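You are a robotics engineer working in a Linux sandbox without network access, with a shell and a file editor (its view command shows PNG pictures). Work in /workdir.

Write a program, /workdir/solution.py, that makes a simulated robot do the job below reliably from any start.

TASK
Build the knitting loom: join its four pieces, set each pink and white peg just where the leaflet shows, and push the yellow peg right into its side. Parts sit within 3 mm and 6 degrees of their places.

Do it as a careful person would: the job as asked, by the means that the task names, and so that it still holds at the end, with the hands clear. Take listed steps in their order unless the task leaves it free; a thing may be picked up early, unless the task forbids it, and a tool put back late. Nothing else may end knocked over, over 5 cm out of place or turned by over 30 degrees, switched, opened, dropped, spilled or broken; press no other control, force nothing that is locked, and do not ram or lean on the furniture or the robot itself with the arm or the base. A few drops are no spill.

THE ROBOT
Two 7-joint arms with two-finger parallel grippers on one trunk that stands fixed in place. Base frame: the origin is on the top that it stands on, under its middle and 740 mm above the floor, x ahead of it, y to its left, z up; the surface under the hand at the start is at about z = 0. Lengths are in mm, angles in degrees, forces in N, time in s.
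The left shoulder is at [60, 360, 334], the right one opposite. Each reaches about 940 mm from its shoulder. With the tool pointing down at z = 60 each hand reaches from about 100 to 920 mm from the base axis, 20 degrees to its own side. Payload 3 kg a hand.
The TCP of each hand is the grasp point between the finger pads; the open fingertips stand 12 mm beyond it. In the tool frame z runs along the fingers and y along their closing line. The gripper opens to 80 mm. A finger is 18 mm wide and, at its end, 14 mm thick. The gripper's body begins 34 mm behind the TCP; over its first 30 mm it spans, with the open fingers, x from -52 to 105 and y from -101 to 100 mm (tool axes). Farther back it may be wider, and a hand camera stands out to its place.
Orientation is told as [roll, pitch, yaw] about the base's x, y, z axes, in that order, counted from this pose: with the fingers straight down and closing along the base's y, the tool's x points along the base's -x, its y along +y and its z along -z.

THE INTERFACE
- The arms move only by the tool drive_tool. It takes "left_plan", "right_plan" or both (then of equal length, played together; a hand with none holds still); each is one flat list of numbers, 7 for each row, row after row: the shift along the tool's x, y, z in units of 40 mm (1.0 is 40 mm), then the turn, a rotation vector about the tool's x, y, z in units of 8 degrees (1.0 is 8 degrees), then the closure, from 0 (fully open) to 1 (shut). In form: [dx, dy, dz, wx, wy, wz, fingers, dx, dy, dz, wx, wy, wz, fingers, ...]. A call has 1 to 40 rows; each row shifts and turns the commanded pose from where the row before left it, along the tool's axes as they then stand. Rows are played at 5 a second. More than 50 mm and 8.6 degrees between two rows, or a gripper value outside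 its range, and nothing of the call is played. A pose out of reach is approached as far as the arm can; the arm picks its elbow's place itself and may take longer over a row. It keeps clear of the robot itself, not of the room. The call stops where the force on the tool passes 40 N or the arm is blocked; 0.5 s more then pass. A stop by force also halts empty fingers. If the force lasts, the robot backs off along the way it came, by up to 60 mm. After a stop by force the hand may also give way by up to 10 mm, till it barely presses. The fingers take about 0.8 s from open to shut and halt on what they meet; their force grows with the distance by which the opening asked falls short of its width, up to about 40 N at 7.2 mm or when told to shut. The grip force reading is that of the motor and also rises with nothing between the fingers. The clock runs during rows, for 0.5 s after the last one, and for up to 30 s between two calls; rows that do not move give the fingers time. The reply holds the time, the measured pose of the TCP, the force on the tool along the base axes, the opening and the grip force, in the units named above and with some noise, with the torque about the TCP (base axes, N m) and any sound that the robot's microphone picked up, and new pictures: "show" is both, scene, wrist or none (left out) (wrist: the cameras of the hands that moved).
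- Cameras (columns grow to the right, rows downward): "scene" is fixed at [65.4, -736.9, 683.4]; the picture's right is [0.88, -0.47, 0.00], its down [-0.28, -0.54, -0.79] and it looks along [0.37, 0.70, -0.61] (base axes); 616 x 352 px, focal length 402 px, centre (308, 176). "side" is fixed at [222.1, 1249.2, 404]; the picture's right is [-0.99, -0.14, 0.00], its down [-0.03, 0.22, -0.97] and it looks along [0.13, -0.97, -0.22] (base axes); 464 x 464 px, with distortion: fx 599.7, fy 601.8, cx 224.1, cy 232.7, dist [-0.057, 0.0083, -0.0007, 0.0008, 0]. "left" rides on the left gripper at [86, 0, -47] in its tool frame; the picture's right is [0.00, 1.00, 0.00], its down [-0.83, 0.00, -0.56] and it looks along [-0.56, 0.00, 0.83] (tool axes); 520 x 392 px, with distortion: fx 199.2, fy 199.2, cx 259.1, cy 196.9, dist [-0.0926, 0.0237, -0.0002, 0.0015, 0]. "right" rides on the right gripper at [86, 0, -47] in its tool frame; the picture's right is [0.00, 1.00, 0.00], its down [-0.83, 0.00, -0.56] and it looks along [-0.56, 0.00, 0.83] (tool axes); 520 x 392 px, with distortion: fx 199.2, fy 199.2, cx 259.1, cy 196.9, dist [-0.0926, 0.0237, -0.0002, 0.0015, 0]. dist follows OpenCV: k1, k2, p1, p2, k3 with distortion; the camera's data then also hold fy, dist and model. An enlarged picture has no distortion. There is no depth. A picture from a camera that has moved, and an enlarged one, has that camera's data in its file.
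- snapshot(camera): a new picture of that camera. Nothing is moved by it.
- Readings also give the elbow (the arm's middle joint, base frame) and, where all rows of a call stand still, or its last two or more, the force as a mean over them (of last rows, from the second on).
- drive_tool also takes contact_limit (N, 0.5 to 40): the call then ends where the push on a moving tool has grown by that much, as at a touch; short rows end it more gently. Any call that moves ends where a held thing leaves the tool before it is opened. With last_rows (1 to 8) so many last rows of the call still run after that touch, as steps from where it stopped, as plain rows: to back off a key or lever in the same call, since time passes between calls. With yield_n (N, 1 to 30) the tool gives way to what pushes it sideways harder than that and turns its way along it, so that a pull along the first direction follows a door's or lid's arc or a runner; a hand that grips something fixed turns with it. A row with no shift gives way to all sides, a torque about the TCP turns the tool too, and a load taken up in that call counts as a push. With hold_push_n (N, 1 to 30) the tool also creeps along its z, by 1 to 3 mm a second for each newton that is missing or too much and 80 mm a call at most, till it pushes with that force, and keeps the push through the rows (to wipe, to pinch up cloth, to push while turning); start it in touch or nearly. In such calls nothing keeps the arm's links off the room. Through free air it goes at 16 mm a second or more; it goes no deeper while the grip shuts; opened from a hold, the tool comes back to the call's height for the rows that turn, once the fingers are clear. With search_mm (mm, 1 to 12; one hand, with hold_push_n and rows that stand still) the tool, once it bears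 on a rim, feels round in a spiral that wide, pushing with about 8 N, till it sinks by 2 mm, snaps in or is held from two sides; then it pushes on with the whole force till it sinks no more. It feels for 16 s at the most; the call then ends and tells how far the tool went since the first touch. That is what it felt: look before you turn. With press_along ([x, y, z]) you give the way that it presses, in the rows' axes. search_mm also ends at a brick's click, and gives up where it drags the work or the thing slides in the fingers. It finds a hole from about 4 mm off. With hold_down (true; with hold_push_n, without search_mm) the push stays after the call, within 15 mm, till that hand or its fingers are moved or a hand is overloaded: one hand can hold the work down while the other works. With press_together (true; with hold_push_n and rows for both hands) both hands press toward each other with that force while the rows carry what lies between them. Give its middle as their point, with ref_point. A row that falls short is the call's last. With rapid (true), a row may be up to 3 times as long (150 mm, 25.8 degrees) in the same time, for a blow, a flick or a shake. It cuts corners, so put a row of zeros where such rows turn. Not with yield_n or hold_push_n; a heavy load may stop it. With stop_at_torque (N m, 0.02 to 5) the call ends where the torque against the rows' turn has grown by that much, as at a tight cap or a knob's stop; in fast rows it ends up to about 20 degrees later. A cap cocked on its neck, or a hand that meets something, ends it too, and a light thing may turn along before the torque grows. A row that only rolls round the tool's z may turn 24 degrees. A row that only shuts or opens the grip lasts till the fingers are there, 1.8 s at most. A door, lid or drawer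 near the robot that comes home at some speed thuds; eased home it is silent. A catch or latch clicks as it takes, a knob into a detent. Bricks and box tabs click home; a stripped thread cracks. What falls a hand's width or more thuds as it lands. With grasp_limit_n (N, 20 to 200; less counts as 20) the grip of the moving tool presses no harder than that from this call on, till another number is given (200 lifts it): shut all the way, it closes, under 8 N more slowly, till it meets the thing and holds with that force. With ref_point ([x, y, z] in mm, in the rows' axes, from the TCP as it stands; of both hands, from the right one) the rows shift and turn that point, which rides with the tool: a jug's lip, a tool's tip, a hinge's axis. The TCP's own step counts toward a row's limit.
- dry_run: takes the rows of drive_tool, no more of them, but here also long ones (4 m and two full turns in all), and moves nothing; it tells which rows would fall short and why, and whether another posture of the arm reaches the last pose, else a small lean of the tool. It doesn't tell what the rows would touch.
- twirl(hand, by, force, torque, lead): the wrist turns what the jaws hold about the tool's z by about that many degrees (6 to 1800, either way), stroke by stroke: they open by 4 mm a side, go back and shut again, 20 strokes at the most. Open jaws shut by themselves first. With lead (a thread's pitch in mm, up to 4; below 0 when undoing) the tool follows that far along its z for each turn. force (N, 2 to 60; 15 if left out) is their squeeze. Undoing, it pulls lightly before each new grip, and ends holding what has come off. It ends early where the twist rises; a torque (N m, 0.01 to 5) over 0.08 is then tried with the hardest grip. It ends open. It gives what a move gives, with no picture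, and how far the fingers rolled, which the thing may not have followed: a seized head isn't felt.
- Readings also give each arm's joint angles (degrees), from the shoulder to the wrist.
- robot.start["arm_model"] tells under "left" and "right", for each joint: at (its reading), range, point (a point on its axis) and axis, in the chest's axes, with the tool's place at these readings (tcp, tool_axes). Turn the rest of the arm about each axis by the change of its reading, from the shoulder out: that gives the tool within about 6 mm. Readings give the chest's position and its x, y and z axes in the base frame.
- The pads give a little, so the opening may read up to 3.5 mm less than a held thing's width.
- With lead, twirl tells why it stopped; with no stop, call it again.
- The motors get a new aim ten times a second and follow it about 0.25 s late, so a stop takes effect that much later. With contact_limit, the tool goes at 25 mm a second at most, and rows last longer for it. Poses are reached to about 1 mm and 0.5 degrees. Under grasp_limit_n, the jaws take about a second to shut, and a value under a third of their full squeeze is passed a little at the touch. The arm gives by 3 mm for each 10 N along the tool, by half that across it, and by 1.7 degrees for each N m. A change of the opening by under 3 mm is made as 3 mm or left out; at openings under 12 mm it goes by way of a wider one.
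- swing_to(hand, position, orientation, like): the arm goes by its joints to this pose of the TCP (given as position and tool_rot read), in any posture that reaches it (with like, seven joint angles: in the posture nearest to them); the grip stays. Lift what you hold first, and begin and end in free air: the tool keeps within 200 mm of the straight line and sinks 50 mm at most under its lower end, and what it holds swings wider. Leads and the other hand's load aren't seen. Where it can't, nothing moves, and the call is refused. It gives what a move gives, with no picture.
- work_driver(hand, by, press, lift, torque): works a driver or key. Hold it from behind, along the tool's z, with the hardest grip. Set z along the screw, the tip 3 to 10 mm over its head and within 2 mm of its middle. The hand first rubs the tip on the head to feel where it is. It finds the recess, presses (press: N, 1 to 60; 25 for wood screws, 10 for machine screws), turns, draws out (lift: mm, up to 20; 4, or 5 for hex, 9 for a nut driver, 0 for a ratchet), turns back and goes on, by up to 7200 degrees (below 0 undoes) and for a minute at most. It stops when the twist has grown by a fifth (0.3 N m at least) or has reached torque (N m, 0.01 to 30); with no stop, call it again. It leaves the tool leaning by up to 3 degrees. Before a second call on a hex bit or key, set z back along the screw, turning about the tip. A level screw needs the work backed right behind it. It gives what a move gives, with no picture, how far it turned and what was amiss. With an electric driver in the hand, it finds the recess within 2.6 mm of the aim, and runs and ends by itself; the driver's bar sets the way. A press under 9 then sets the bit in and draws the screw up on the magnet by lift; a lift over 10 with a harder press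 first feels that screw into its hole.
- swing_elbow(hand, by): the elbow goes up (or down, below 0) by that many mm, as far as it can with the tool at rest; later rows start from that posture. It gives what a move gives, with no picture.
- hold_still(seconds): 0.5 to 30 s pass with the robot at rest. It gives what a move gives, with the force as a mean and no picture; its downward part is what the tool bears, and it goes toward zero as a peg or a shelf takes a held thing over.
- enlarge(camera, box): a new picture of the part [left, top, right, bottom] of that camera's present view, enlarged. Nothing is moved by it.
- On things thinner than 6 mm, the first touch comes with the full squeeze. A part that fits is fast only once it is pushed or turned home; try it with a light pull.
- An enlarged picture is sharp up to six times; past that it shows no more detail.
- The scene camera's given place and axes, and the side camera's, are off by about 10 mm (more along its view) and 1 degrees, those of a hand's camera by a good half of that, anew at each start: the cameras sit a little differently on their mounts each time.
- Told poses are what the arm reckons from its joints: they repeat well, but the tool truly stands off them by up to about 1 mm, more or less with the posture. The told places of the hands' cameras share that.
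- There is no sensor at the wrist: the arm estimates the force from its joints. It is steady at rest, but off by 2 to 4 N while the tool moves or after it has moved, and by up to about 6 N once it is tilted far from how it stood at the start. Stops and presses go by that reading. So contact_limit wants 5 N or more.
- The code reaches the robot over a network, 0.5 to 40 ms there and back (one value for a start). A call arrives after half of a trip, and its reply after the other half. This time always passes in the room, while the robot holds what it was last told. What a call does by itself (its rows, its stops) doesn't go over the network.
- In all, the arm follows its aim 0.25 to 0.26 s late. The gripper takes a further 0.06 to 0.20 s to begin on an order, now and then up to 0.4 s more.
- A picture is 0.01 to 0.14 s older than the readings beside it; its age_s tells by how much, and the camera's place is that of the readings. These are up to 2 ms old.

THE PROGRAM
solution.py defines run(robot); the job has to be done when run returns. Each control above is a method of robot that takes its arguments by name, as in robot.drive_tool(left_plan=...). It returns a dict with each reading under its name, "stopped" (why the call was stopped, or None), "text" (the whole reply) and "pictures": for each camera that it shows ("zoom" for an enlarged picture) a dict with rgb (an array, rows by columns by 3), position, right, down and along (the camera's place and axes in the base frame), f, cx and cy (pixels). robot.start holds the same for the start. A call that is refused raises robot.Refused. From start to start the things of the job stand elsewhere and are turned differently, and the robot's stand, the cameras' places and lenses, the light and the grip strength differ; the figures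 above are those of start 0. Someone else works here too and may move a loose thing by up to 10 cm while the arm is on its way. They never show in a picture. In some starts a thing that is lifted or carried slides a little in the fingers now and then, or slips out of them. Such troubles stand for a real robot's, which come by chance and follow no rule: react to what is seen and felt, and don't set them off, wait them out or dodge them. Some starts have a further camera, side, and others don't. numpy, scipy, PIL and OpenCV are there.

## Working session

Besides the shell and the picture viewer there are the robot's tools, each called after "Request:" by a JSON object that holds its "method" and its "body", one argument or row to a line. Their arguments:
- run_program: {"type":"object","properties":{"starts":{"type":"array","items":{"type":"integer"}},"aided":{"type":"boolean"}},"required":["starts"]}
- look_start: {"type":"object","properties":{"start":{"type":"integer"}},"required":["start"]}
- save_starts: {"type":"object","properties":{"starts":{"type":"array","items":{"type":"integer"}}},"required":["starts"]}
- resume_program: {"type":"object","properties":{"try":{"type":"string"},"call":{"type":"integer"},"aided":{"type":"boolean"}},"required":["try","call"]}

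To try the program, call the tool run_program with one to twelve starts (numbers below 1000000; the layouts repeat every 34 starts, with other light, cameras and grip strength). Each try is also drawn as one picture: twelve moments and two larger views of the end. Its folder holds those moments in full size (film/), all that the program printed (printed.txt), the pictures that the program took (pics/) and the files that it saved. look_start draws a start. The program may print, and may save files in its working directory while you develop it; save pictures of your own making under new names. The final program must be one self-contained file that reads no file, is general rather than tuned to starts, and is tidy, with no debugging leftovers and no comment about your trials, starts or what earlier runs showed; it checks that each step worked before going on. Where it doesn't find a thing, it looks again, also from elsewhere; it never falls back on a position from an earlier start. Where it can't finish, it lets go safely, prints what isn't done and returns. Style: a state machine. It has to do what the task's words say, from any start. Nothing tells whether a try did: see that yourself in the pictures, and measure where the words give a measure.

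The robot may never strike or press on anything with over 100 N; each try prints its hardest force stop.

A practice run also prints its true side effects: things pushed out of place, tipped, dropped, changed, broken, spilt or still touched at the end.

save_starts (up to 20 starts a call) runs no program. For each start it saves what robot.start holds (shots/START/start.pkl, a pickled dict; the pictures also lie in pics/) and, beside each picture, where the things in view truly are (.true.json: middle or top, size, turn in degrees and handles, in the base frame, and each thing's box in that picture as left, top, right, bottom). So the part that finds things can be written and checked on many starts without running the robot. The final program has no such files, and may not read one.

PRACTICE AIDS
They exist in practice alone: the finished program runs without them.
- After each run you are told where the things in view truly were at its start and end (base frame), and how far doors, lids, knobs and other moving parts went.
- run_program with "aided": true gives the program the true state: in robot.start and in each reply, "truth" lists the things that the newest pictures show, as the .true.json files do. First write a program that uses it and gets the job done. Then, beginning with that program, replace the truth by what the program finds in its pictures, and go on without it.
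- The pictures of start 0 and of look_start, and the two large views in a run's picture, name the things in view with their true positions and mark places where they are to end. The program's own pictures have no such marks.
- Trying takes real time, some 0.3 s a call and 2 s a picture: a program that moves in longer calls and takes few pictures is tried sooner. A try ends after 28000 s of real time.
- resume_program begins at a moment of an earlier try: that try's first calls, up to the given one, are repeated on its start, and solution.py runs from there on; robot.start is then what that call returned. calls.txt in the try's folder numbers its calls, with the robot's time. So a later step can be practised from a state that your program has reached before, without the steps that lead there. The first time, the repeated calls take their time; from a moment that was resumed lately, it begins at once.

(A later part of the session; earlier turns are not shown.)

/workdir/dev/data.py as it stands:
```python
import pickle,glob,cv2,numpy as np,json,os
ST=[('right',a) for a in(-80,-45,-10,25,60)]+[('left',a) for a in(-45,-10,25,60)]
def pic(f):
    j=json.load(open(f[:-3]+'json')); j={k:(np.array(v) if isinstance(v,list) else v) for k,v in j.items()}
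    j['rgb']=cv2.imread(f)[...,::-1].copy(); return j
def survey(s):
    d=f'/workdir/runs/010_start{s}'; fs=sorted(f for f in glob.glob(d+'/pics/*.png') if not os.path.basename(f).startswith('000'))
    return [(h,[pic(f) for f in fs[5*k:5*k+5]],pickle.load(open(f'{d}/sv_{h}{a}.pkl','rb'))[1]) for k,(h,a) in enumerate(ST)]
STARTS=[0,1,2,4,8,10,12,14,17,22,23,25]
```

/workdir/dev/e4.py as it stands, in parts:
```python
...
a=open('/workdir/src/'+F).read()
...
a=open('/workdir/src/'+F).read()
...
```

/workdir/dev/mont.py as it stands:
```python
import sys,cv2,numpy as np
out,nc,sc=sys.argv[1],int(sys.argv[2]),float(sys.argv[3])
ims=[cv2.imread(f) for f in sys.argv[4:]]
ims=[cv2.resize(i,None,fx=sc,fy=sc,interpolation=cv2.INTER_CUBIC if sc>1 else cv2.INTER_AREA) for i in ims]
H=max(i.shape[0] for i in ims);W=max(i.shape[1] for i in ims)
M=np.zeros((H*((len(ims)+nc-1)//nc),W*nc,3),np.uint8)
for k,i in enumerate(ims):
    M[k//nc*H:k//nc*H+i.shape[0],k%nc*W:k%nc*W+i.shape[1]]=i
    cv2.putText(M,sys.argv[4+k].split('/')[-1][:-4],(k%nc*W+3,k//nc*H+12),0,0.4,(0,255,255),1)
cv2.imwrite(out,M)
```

```bash
cd /workdir; python3 dev/y3.py 062_start20{0,1,2,3,4,5,6,7} 2>&1 | tail -10; grep -h "TROUBLE\|  ! \|rock\|dry" runs/062*/log.txt | cut -c1-170; python3 dev/sum.py 062 | grep bend
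```

```text
062_start200 1.0 [ 0.17 -0.88  0.45] eye [-191.   72.   84.]
062_start201 1.0 [-0.19 -1.16  0.51] eye [-193.   77.   89.]
062_start202 1.0 [ 0.24 -0.26  0.06] eye [-195.   76.   86.]
062_start203 1.0 [ 0.24 -0.14  0.31] eye [-205.   74.   88.]
062_start204 0.98 [-0.02 -0.63  0.32] eye [-202.   77.   99.]
062_start205 1.0 [-0.68 -0.39  1.46] eye [-196.   75.   88.]
062_start206 0.98 [ 0.41 -0.24  0.4 ] eye [-192.   75.   81.]
062_start207 1.0 [ 0.19 -0.48  0.34] eye [-186.   71.   86.]
    ! 225 drive_tool stopped in row 5 (left hand): the force on the tool changed by as much as was asked; the c  [([324.1, -103.3, 46.7], [-0.3, 0.4, -1.3])]
    ! 342 drive_tool stopped in row 5 (right hand): the force on the tool changed by as much as was asked; the   [([257.4, -79.7, 42.1], [0.8, 2.2, 2.5])]
    ! 363 drive_tool stopped in row 5 (right hand): the force on the tool changed by as much as was asked; the   [([281.8, -202.3, 53.9], [0.2, 2.7, 2.7])]
    ! 411 drive_tool stopped in row 5 (right hand): the force on the tool changed by as much as was asked; the   [([351.4, -132.2, 43.3], [-1.6, 0.9, 2.3])]
    ! 432 drive_tool stopped in row 5 (right hand): the force on the tool changed by as much as was asked; the   [([403.6, -189.9, 42.3], [0.2, 0.4, 2.4])]
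    ! 455 drive_tool stopped in row 5 (right hand): the force on the tool changed by as much as was asked; the   [([296.2, -81.3, 42.9], [0.4, 1.6, 4.6])]
    ! 475 drive_tool stopped in row 5 (right hand): the force on the tool changed by as much as was asked; the   [([229.2, -107.6, 54.1], [0.0, 0.9, 1.3])]
    ! 501 drive_tool stopped in row 5 (right hand): the force on the tool changed by as much as was asked; the   [([305.6, -227.3, 42.5], [1.3, -0.2, 0.8])]
    ! 556 drive_tool stopped in row 5 (right hand): the force on the tool changed by as much as was asked; the   [([253.1, -172.3, 42.1], [-0.1, 1.5, 2.8])]
    ! 183 drive_tool stopped in row 11 (left hand): the force on the tool changed by as much as was asked; the   [([296.5, 112.2, 14.3], [1.7, 0.4, 1.8])]
    ! 215 drive_tool stopped in row 10 (left hand): the force on the tool changed by as much as was asked; the   [([207.9, 26.8, 15.2], [0.7, 1.0, 0.2])]
    ! 238 drive_tool stopped in row 6 (right hand): the force on the tool changed by as much as was asked; the   [([314.8, 38.0, 54.0], [0.4, 0.8, 0.8])]
    ! 288 drive_tool stopped in row 5 (right hand): the force on the tool changed by as much as was asked; the   [([246.5, -86.9, 53.6], [0.8, -1.3, -0.1])]
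    ! 293 drive_tool stopped in row 2 (right hand): the force on the tool changed by as much as was asked; the   [([243.8, -88.1, 42.1], [0.8, -2.2, 0.2])]
    ! 319 drive_tool stopped in row 5 (right hand): the force on the tool changed by as much as was asked; the   [([292.2, -32.1, 54.6], [0.7, -1.1, 0.7])]
    ! 321 drive_tool stopped in row 1 (right hand): it sank and bears again, or is held from two sides; the com  [([293.1, -31.5, 42.3], [-0.9, -1.8, 2.7])]
    ! 375 drive_tool stopped in row 6 (left hand): the force on the tool changed by as much as was asked; the c  [([207.3, 32.4, 53.4], [2.0, -0.7, 0.1])]
    ! 534 drive_tool stopped in row 5 (left hand): the force on the tool changed by as much as was asked; the c  [([194.5, -5.1, 42.2], [2.7, 0.4, 1.3])]
    ! 556 drive_tool stopped in row 6 (left hand): the force on the tool changed by as much as was asked; the c  [([204.3, -76.8, 42.4], [1.8, -0.1, 1.1])]
    ! 593 drive_tool stopped in row 7 (right hand): the force on the tool changed by as much as was asked; the   [([215.3, 69.2, 52.8], [0.9, -0.9, -1.4])]
    ! 70 drive_tool stopped in row 17 (left hand): the held thing left the tool; the commanded pose is now the  [([445.0, 410.8, 97.9], [0.8, -0.4, -0.9])]
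  TROUBLE the left hand did not arrive: stopped in row 17 (left hand): the held thing left the tool; the commanded pose is now the measured one
    ! 192 drive_tool stopped in row 4 (left hand): the held thing left the tool; the commanded pose is now the   [([229.6, 104.3, 101.2], [-0.6, 1.2, -1.4])]
  TROUBLE the left hand did not arrive: stopped in row 4 (left hand): the held thing left the tool; the commanded pose is now the measured one
    ! 374 drive_tool stopped in row 5 (left hand): the force on the tool changed by as much as was asked; the c  [([441.9, 434.2, 41.7], [0.2, 3.4, -2.6])]
    ! 493 drive_tool stopped in row 5 (left hand): the force on the tool changed by as much as was asked; the c  [([409.5, 454.4, 42.1], [-0.1, 2.3, -0.3])]
    ! 548 drive_tool stopped in row 5 (left hand): the force on the tool changed by as much as was asked; the c  [([493.6, 515.2, 43.2], [1.9, 1.0, 0.2])]
    dry left hand would fall short: row 15, 16, 17 (row 15: the arm would meet the other arm; short by 168.0 mm and 0.0 degrees; another posture of the arm reaches the la
    ! 638 drive_tool stopped in row 5 (right hand): the force on the tool changed by as much as was asked; the   [([300.2, -210.0, 35.4], [-1.2, -3.0, 0.3])]
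    ! 662 drive_tool stopped in row 5 (left hand): the force on the tool changed by as much as was asked; the c  [([372.2, 601.2, 42.6], [-0.5, 1.7, -2.0])]
    dry left hand would fall short: row 16, 17, 18 (row 16: the arm would meet the other arm; short by 179.0 mm and 0.0 degrees; another posture of the arm reaches the la
    ! 683 drive_tool stopped in row 4 (right hand): the force on the tool changed by as much as was asked; the   [([300.0, -208.9, 34.4], [0.0, -4.3, 1.3])]
    ! 708 drive_tool stopped in row 5 (left hand): the force on the tool changed by as much as was asked; the c  [([479.4, 443.3, 43.1], [-1.8, -0.2, -1.0])]
    ! 607 drive_tool stopped in row 5 (right hand): the force on the tool changed by as much as was asked; the   [([590.5, -412.7, 42.5], [-0.2, -0.1, 1.3])]
    ! 135 drive_tool stopped in row 2 (left hand): the force on the tool changed by as much as was asked; the c  [([210.9, 0.2, 14.3], [0.8, 0.6, -1.8])]
    ! 137 drive_tool stopped in row 2 (left hand): the force on the tool changed by as much as was asked; the c  [([210.8, 0.4, 14.4], [-0.2, 0.7, -0.5])]
    ! 204 drive_tool stopped in row 10 (left hand): the force on the tool changed by as much as was asked; the   [([329.9, -33.3, 14.3], [0.4, 0.9, 0.8])]
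    ! 272 drive_tool stopped in row 5 (left hand): the force on the tool changed by as much as was asked; the c  [([254.3, -50.3, 42.6], [0.3, -0.7, 1.4])]
    ! 324 drive_tool stopped in row 4 (left hand): the force on the tool changed by as much as was asked; the c  [([267.1, 51.8, 42.6], [1.3, 0.2, 1.5])]
    ! 452 drive_tool stopped in row 5 (right hand): the force on the tool changed by as much as was asked; the   [([221.7, -32.8, 42.4], [-1.2, 1.0, 4.3])]
    ! 217 drive_tool stopped in row 5 (left hand): the force on the tool changed by as much as was asked; the c  [([443.8, 451.8, 43.5], [-0.3, -0.1, 1.9])]
    ! 362 drive_tool stopped in row 2 (left hand): the force on the tool changed by as much as was asked; the c  [([464.0, 640.6, 42.4], [2.0, -1.4, 4.1])]
    ! 451 drive_tool stopped in row 7 (left hand): the force on the tool changed by as much as was asked; the c  [([477.7, 604.9, 53.8], [-0.6, 0.0, 0.3])]
    ! 456 drive_tool stopped in row 2 (left hand): the force on the tool changed by as much as was asked; the c  [([477.9, 606.6, 42.6], [-0.9, -0.4, 2.2])]
    ! 480 drive_tool stopped in row 5 (left hand): the force on the tool changed by as much as was asked; the c  [([495.6, 533.8, 43.7], [-0.4, 0.4, 1.6])]
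    ! 170 drive_tool stopped in row 11 (right hand): the force on the tool changed by as much as was asked; the  [([260.9, -52.2, 15.0], [1.5, -1.1, 2.4])]
    ! 390 drive_tool stopped in row 5 (right hand): the force on the tool changed by as much as was asked; the   [([296.7, -242.1, 44.1], [0.7, 0.0, 1.8])]
    ! 435 drive_tool stopped in row 6 (right hand): the force on the tool changed by as much as was asked; the   [([232.7, -71.9, 42.0], [0.6, -0.6, 3.1])]
    ! 461 drive_tool stopped in row 5 (right hand): the force on the tool changed by as much as was asked; the   [([378.4, -198.7, 42.2], [0.4, -0.6, 1.6])]
    ! 491 drive_tool stopped in row 5 (right hand): the force on the tool changed by as much as was asked; the   [([304.6, -63.7, 42.0], [1.4, 0.7, 1.5])]
    ! 517 drive_tool stopped in row 5 (right hand): the force on the tool changed by as much as was asked; the   [([238.5, -145.2, 43.2], [0.0, 1.2, 0.7])]
    ! 545 drive_tool stopped in row 6 (right hand): the force on the tool changed by as much as was asked; the   [([332.0, -253.6, 42.4], [1.1, 0.7, 2.3])]
    ! 568 drive_tool stopped in row 6 (right hand): the force on the tool changed by as much as was asked; the   [([274.8, -209.8, 49.2], [2.0, -0.6, 1.6])]
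    ! 214 drive_tool stopped in row 10 (left hand): the force on the tool changed by as much as was asked; the   [([370.0, 189.4, 15.3], [0.3, 0.4, 1.7])]
  56 teal bend>spot l c1.3 L-0/-0 
 100 right bend l c0.4 L-0/-0 e ok 0.48
 132 teal bend>spot l c4.1 L-15/-15 
 152 left bend l c0.3 L-0/-0 e ok 0.43
  56 teal bend>spot l c2.1 L-0/-0 
 100 left bend l c0.5 L-0/-0 e ok 0.94
 134 teal bend>spot l c1.5 L-0/-0 
 153 right bend l c1.2 L-0/-0 e ok 1.6
 153 left bend l c0.4 L-0/-0 e ok 0.29
 180 right bend l c3.7 L15/15 
 246 right bend l c4.3 L15/15 e ok 0.69
  78 teal bend>spot l c2.1 L-0/-0 
 100 right bend r c0.3 L-0/-0 e ok 0.74
 128 teal bend>spot l c3.4 L15/15 
 149 left bend r c0.3 L-0/-0 e ok 0.27
  57 teal bend>spot l c1.4 L-0/-0 
 101 right bend l c0.3 L-0/-0 e ok 0.31
 141 left bend l c0.5 L-0/-0 e ok 1.04
  81 right bend l c0.4 L-0/-0 e ok 2.23
 117 left bend l c0.5 L-0/-0 e ok 1.14
  97 left bend l c0.9 L-0/-0 e ok 0.36
 123 teal bend>spot r c5.5 L40/40 
 144 right bend r c0.9 L-0/-0 e ok 0.68
 102 right bend l c2.9 L-0/-0 e ok 1.01
 138 teal bend>spot l c3.6 L15/15 
 159 left bend l c0.6 L-0/-0 e ok 0.44
```

View /workdir/runs/062_start202/film.png

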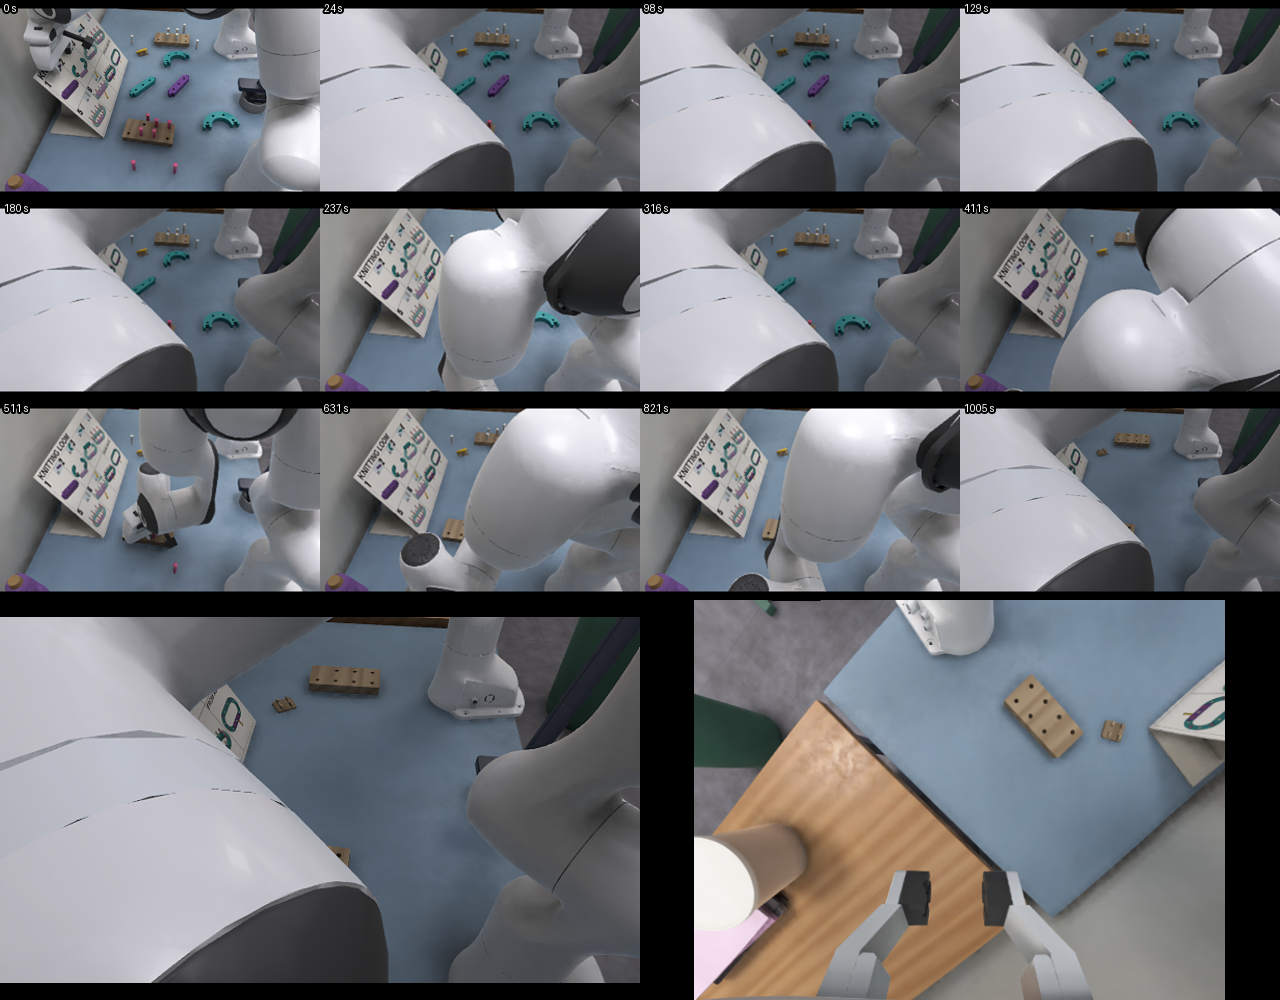

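```bash
cd /workdir && ls dev; python3 dev/mont.py /tmp/a.png 4 0.42 $(for r in runs/062*; do ls $r/d*_inspect.jpg | head -1; done); df -h /workdir | tail -1; for r in runs/0[3-6]*; do s=${r##*start}; [ -d $r/pics ] && echo $((s%34)); done | sort -n | uniq | tr '\n' ' '
```

```text
a1.py
a2.py
a3.py
a4.py
a5.py
a6.py
a7.py
a8.py
a9.py
b1.py
b2.py
b3.py
b3_0.pkl
b3_1.pkl
b4.py
b5.py
b6.py
b7.py
bench.pkl
bench.py
bench_make.py
build.sh
c1.py
c2.py
c3.py
c4.py
c5.py
c6.py
c7.py
c8.py
c9.py
cal0.pkl
cal1.pkl
cal10.pkl
cal12.pkl
cal14.pkl
cal17.pkl
cal2.pkl
cal22.pkl
cal23.pkl
cal25.pkl
cal4.pkl
cal8.pkl
cam11.pkl
clut0.pkl
clut1.pkl
clut10.pkl
clut12.pkl
clut14.pkl
clut17.pkl
clut2.pkl
clut22.pkl
clut23.pkl
clut25.pkl
clut4.pkl
clut8.pkl
d1.py
data.py
dbg.py
e1.py
e2.py
e3.py
e4.py
edit.py
explib.py
f1.py
f2.py
f3.py
f4.py
f5.py
f6.py
f7.py
fix4.py
g1.py
g2.py
g3.py
g4.py
geo.pkl
geo.py
h.py
ksim.py
lib.py
mont.py
o1.txt
o2.txt
p1.py
p2.py
p3.py
p4.py
p5.py
p_lean.py
p_survey.py
paddata.pkl
r_find.sh
resume.txt
sol.py
sum.py
sv.py
t_bev.py
t_cal.py
t_clut.py
t_col.py
t_col2.py
t_find.py
t_join.py
t_leaf.py
t_lens.py
t_pad.py
t_pad2.py
t_peg.py
t_plan.py
t_planner.py
t_rack.py
t_side.py
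t_v.py
t_yel.py
t_yel2.py
tail.py
x1.py
x2.py
x3.py
x4.py
x5.py
x6.py
x7.py
y1.py
y2.py
y3.py
y4.py
y5.py
y6.py
y7.py
y8.py
yel.pkl
z1.py
z2.py
z3.py
z4.py
z5.py
/dev/vda        252G   13G   69G  16% /
0 1 2 3 4 5 6 7 8 9 10 11 12 13 14 15 16 17 18 19 20 21 22 23 24 25 26 27 28 29 30 31 32 33 
```

View /tmp/a.png

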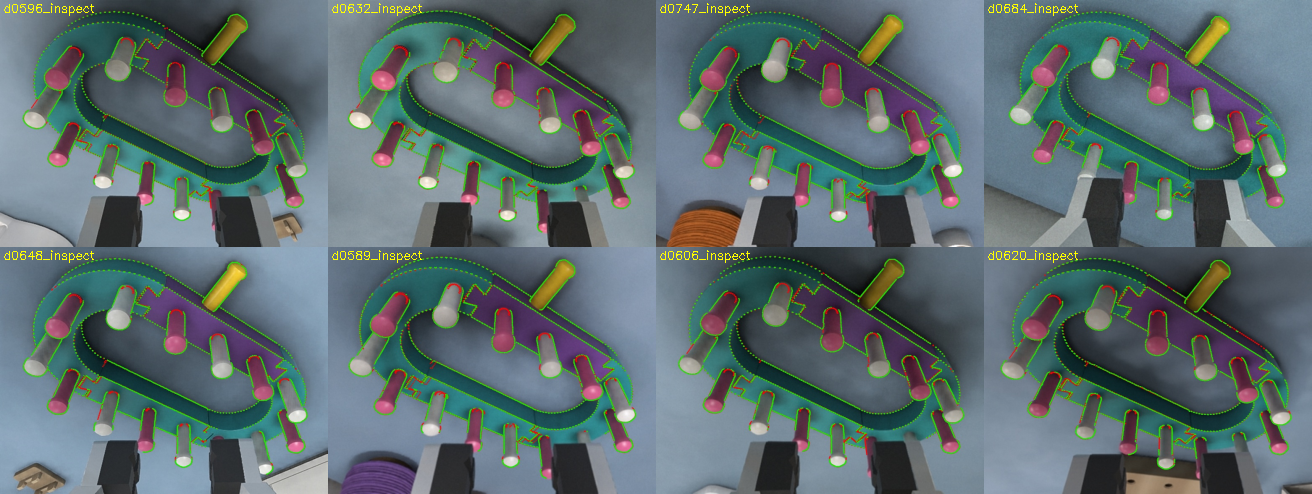

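```bash
cd /workdir && cat dev/t_leaf.py | head -40; ls -la /tmp/*.png | head -30; python3 dev/mont.py /tmp/a.png 6 0.36 $(ls runs/062_start200/pics/*_zoom.png | sort -t/ -k4 -n | head -36)
```

```text
from dbg import *
from data import *
ims=[]
for s in STARTS:
    best=None
    for h,pics,rd in survey(s):
        for p in pics[1:]:
            v=View(p,Camera(),80)
            t=v.tints
            # leaflet: teal print next to light paper, far side
            paper=(np.abs(t[...,0])<.1)&(np.abs(t[...,1]+.04)<.12)
            teal=(t[...,0]<-.35)
            red=(t[...,0]>.5)&(t[...,1]>-.1)&(t[...,1]<.35)
            k=np.ones((25,25),np.float32)/625
            sc=(cv2.filter2D(np.float32(paper),-1,k)>.35)&teal
            n=sc.sum()
            if best is None or n>best[0]: best=(n,p,sc)
    n,p,sc=best; ys,xs=np.nonzero(sc); cx,cy=int(np.median(xs)),int(np.median(ys))
    im=cv2.copyMakeBorder(p['rgb'][...,::-1],200,200,200,200,0)[cy+200-90:cy+200+90,cx+200-150:cx+200+150]
    im=cv2.resize(im,None,fx=2.1,fy=2.1,interpolation=cv2.INTER_CUBIC); cv2.putText(im,str(s),(5,20),0,.7,(0,255,255),2); ims.append(im)
sheet(ims,3)
-rw-r--r-- 1 agent agent 1011906 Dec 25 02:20 /tmp/a.png
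-rw-r--r-- 1 agent agent  537779 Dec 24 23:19 /tmp/b.png
-rw-r--r-- 1 agent agent 1037306 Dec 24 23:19 /tmp/c.png
-rw-r--r-- 1 agent agent   69714 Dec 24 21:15 /tmp/dead_0_2.png
-rw-r--r-- 1 agent agent   91706 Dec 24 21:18 /tmp/dead_10_3.png
-rw-r--r-- 1 agent agent   75162 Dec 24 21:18 /tmp/dead_14_1.png
-rw-r--r-- 1 agent agent   74773 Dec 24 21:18 /tmp/dead_14_3.png
-rw-r--r-- 1 agent agent   73933 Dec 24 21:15 /tmp/dead_1_2.png
-rw-r--r-- 1 agent agent   73948 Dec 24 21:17 /tmp/dead_1_3.png
-rw-r--r-- 1 agent agent   86764 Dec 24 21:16 /tmp/dead_22_2.png
-rw-r--r-- 1 agent agent  107515 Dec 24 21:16 /tmp/dead_23_2.png
-rw-r--r-- 1 agent agent   78555 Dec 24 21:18 /tmp/dead_30_1.png
-rw-r--r-- 1 agent agent   72041 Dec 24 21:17 /tmp/dead_3_1.png
-rw-r--r-- 1 agent agent  317271 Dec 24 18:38 /tmp/m.png
-rw-r--r-- 1 agent agent  270514 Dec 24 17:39 /tmp/p2.png
-rw-r--r-- 1 agent agent  417712 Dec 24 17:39 /tmp/p22.png
-rw-r--r-- 1 agent agent  324033 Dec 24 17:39 /tmp/p32.png
-rw-r--r-- 1 agent agent  368717 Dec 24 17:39 /tmp/p4.png
```

View /tmp/a.png

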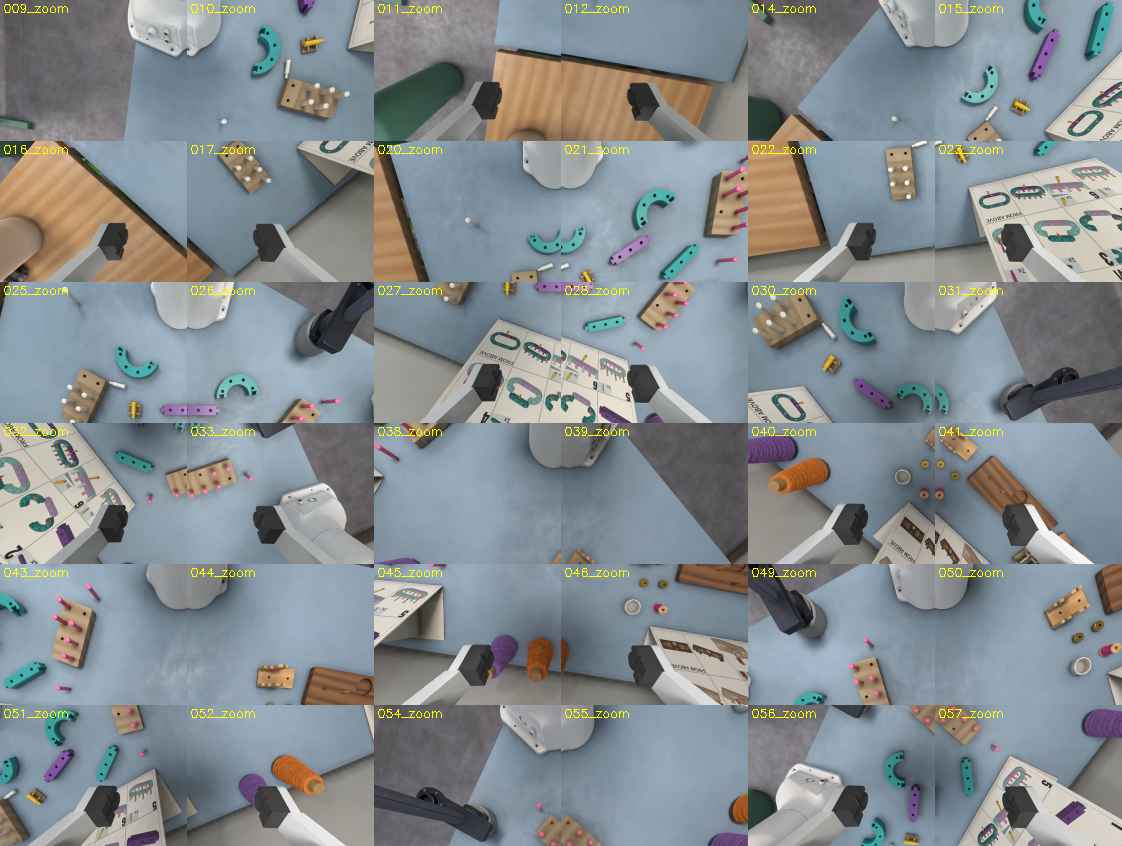

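```bash
cd /workdir && cat > dev/leaf34.py <<'E'
import cv2,glob,os,numpy as np
sift=cv2.SIFT_create(); bf=cv2.BFMatcher()
ref=cv2.imread('runs/062_start200/pics/023_zoom.png')
# bottom row: corners (leaflet upside down in the tile)
src=np.float32([[95,128],[445,52],[470,120],[118,215]])
H0=cv2.getPerspectiveTransform(src,np.float32([[600,200],[0,200],[0,0],[600,0]]))
mask=np.zeros(ref.shape[:2],np.uint8); cv2.fillPoly(mask,[np.int32([[95,128],[445,52],[519,200],[519,391],[170,391]])],255)
big=cv2.warpPerspective(ref,np.array([[1,0,0],[0,1,200],[0,0,1.]])@H0,(600,400)); 
k0,d0=sift.detectAndCompute(big,None)
runs={}
for r in sorted(glob.glob('runs/0[3-6]*')):
    fs=sorted(glob.glob(r+'/pics/*_zoom.png'),key=lambda f:int(os.path.basename(f).split('_')[0]))[:36]
    if len(fs)==36 and int(os.path.basename(fs[0]).split('_')[0])<15: runs[int(r.split('start')[1])%34]=fs
out=[]
for L in range(34):
    best=(0,np.zeros((200,320,3),np.uint8))
    for f in runs.get(L,[]):
        im=cv2.imread(f); k,d=sift.detectAndCompute(cv2.resize(im,None,fx=1.5,fy=1.5),None)
        if d is None or len(k)<10: continue
        m=[a for a,b in bf.knnMatch(d,d0,k=2) if a.distance<.8*b.distance]
        if len(m)<10: continue
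        H,inl=cv2.findHomography(np.float32([k[a.queryIdx].pt for a in m])/1.5,np.float32([k0[a.trainIdx].pt for a in m]),cv2.RANSAC,4)
        if H is None: continue
        n=sum(1 for a,i in zip(m,inl) if i and k0[a.trainIdx].pt[0]>290 and k0[a.trainIdx].pt[1]>200)
        if n>best[0]: best=(n,cv2.warpPerspective(im,H,(600,400),flags=cv2.INTER_CUBIC)[200:,280:])
    im=best[1][30:180].copy(); cv2.putText(im,f'{L}',(2,16),0,.6,(0,0,255),2); out.append(im)
out+= [np.zeros_like(out[0])]*(35-len(out))
cv2.imwrite('/tmp/a.png',np.vstack([np.hstack(out[i:i+5]) for i in range(0,35,5)]))
E
python3 dev/leaf34.py
```

```text
(no output)
```

View /tmp/a.png

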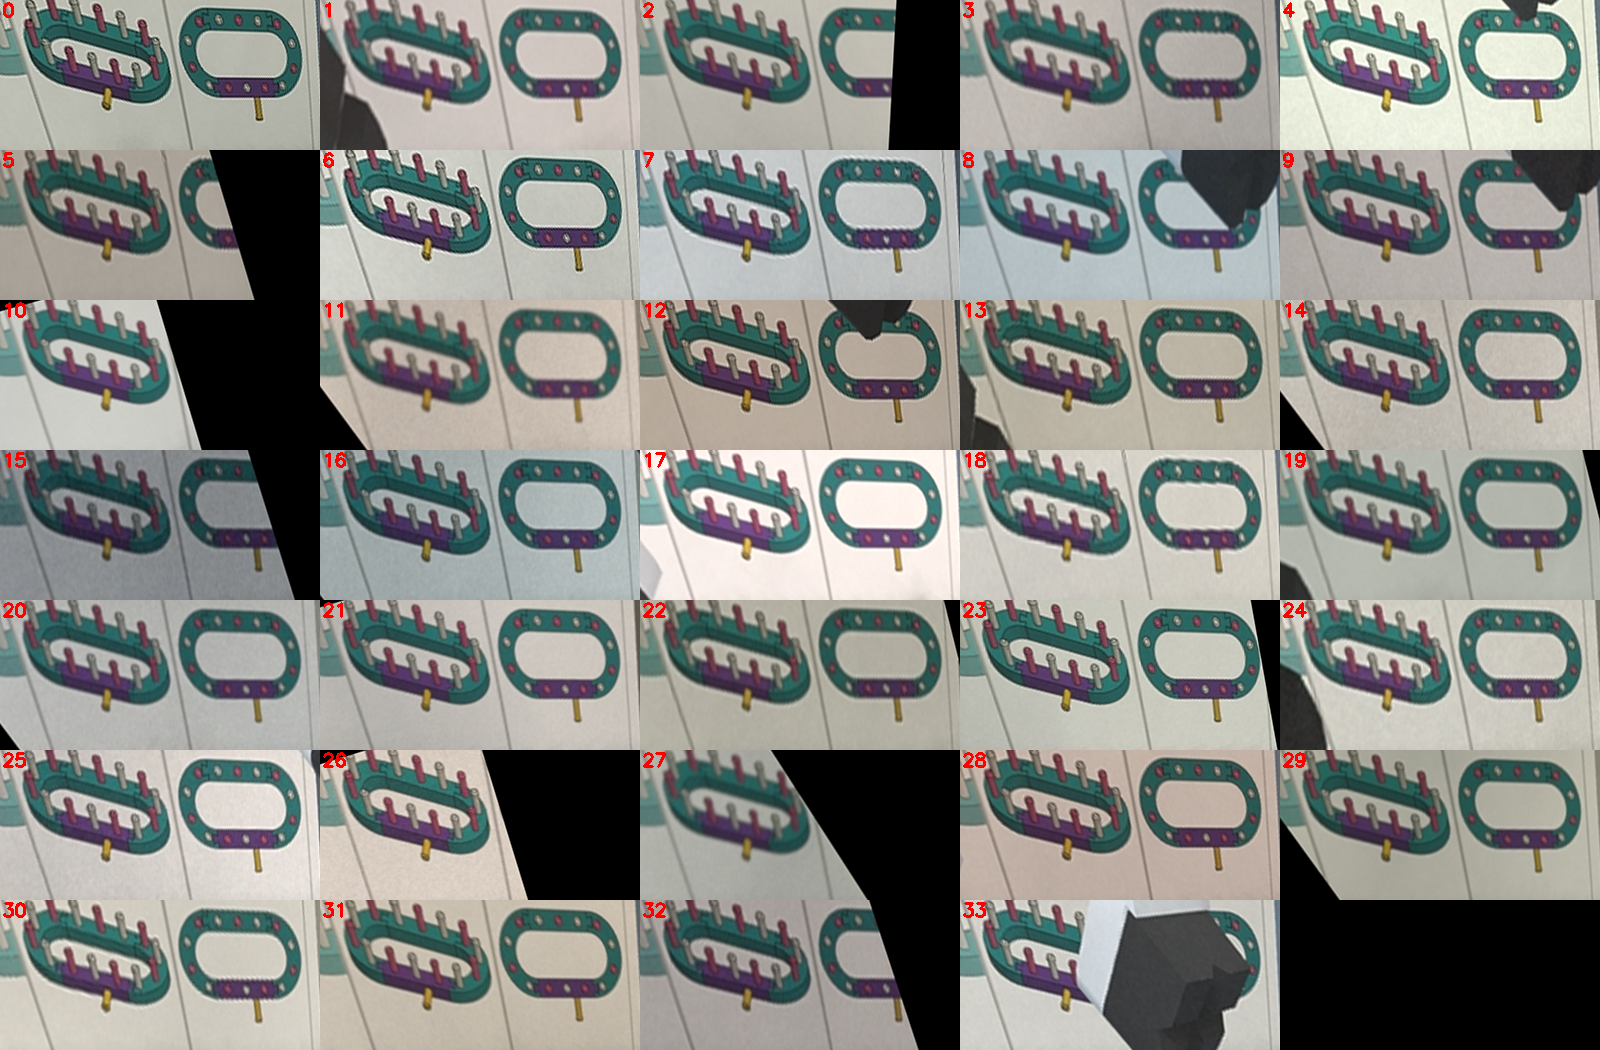

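```bash
cd /workdir; cat > dev/tr.sh <<'E'
#!/bin/bash
# troubles and yellow depth of a batch
cd /workdir; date
python3 dev/y3.py $(cd runs; ls -d $1*) 2>&1 | cut -c1-45 | tail -12
grep "TROUBLE\|rock\|passed its limit\|Traceback" runs/$1*/log.txt | sed 's|runs/||; s|/log.txt||' | cut -c1-140
E
chmod +x dev/tr.sh
```

```text
(no output)
```

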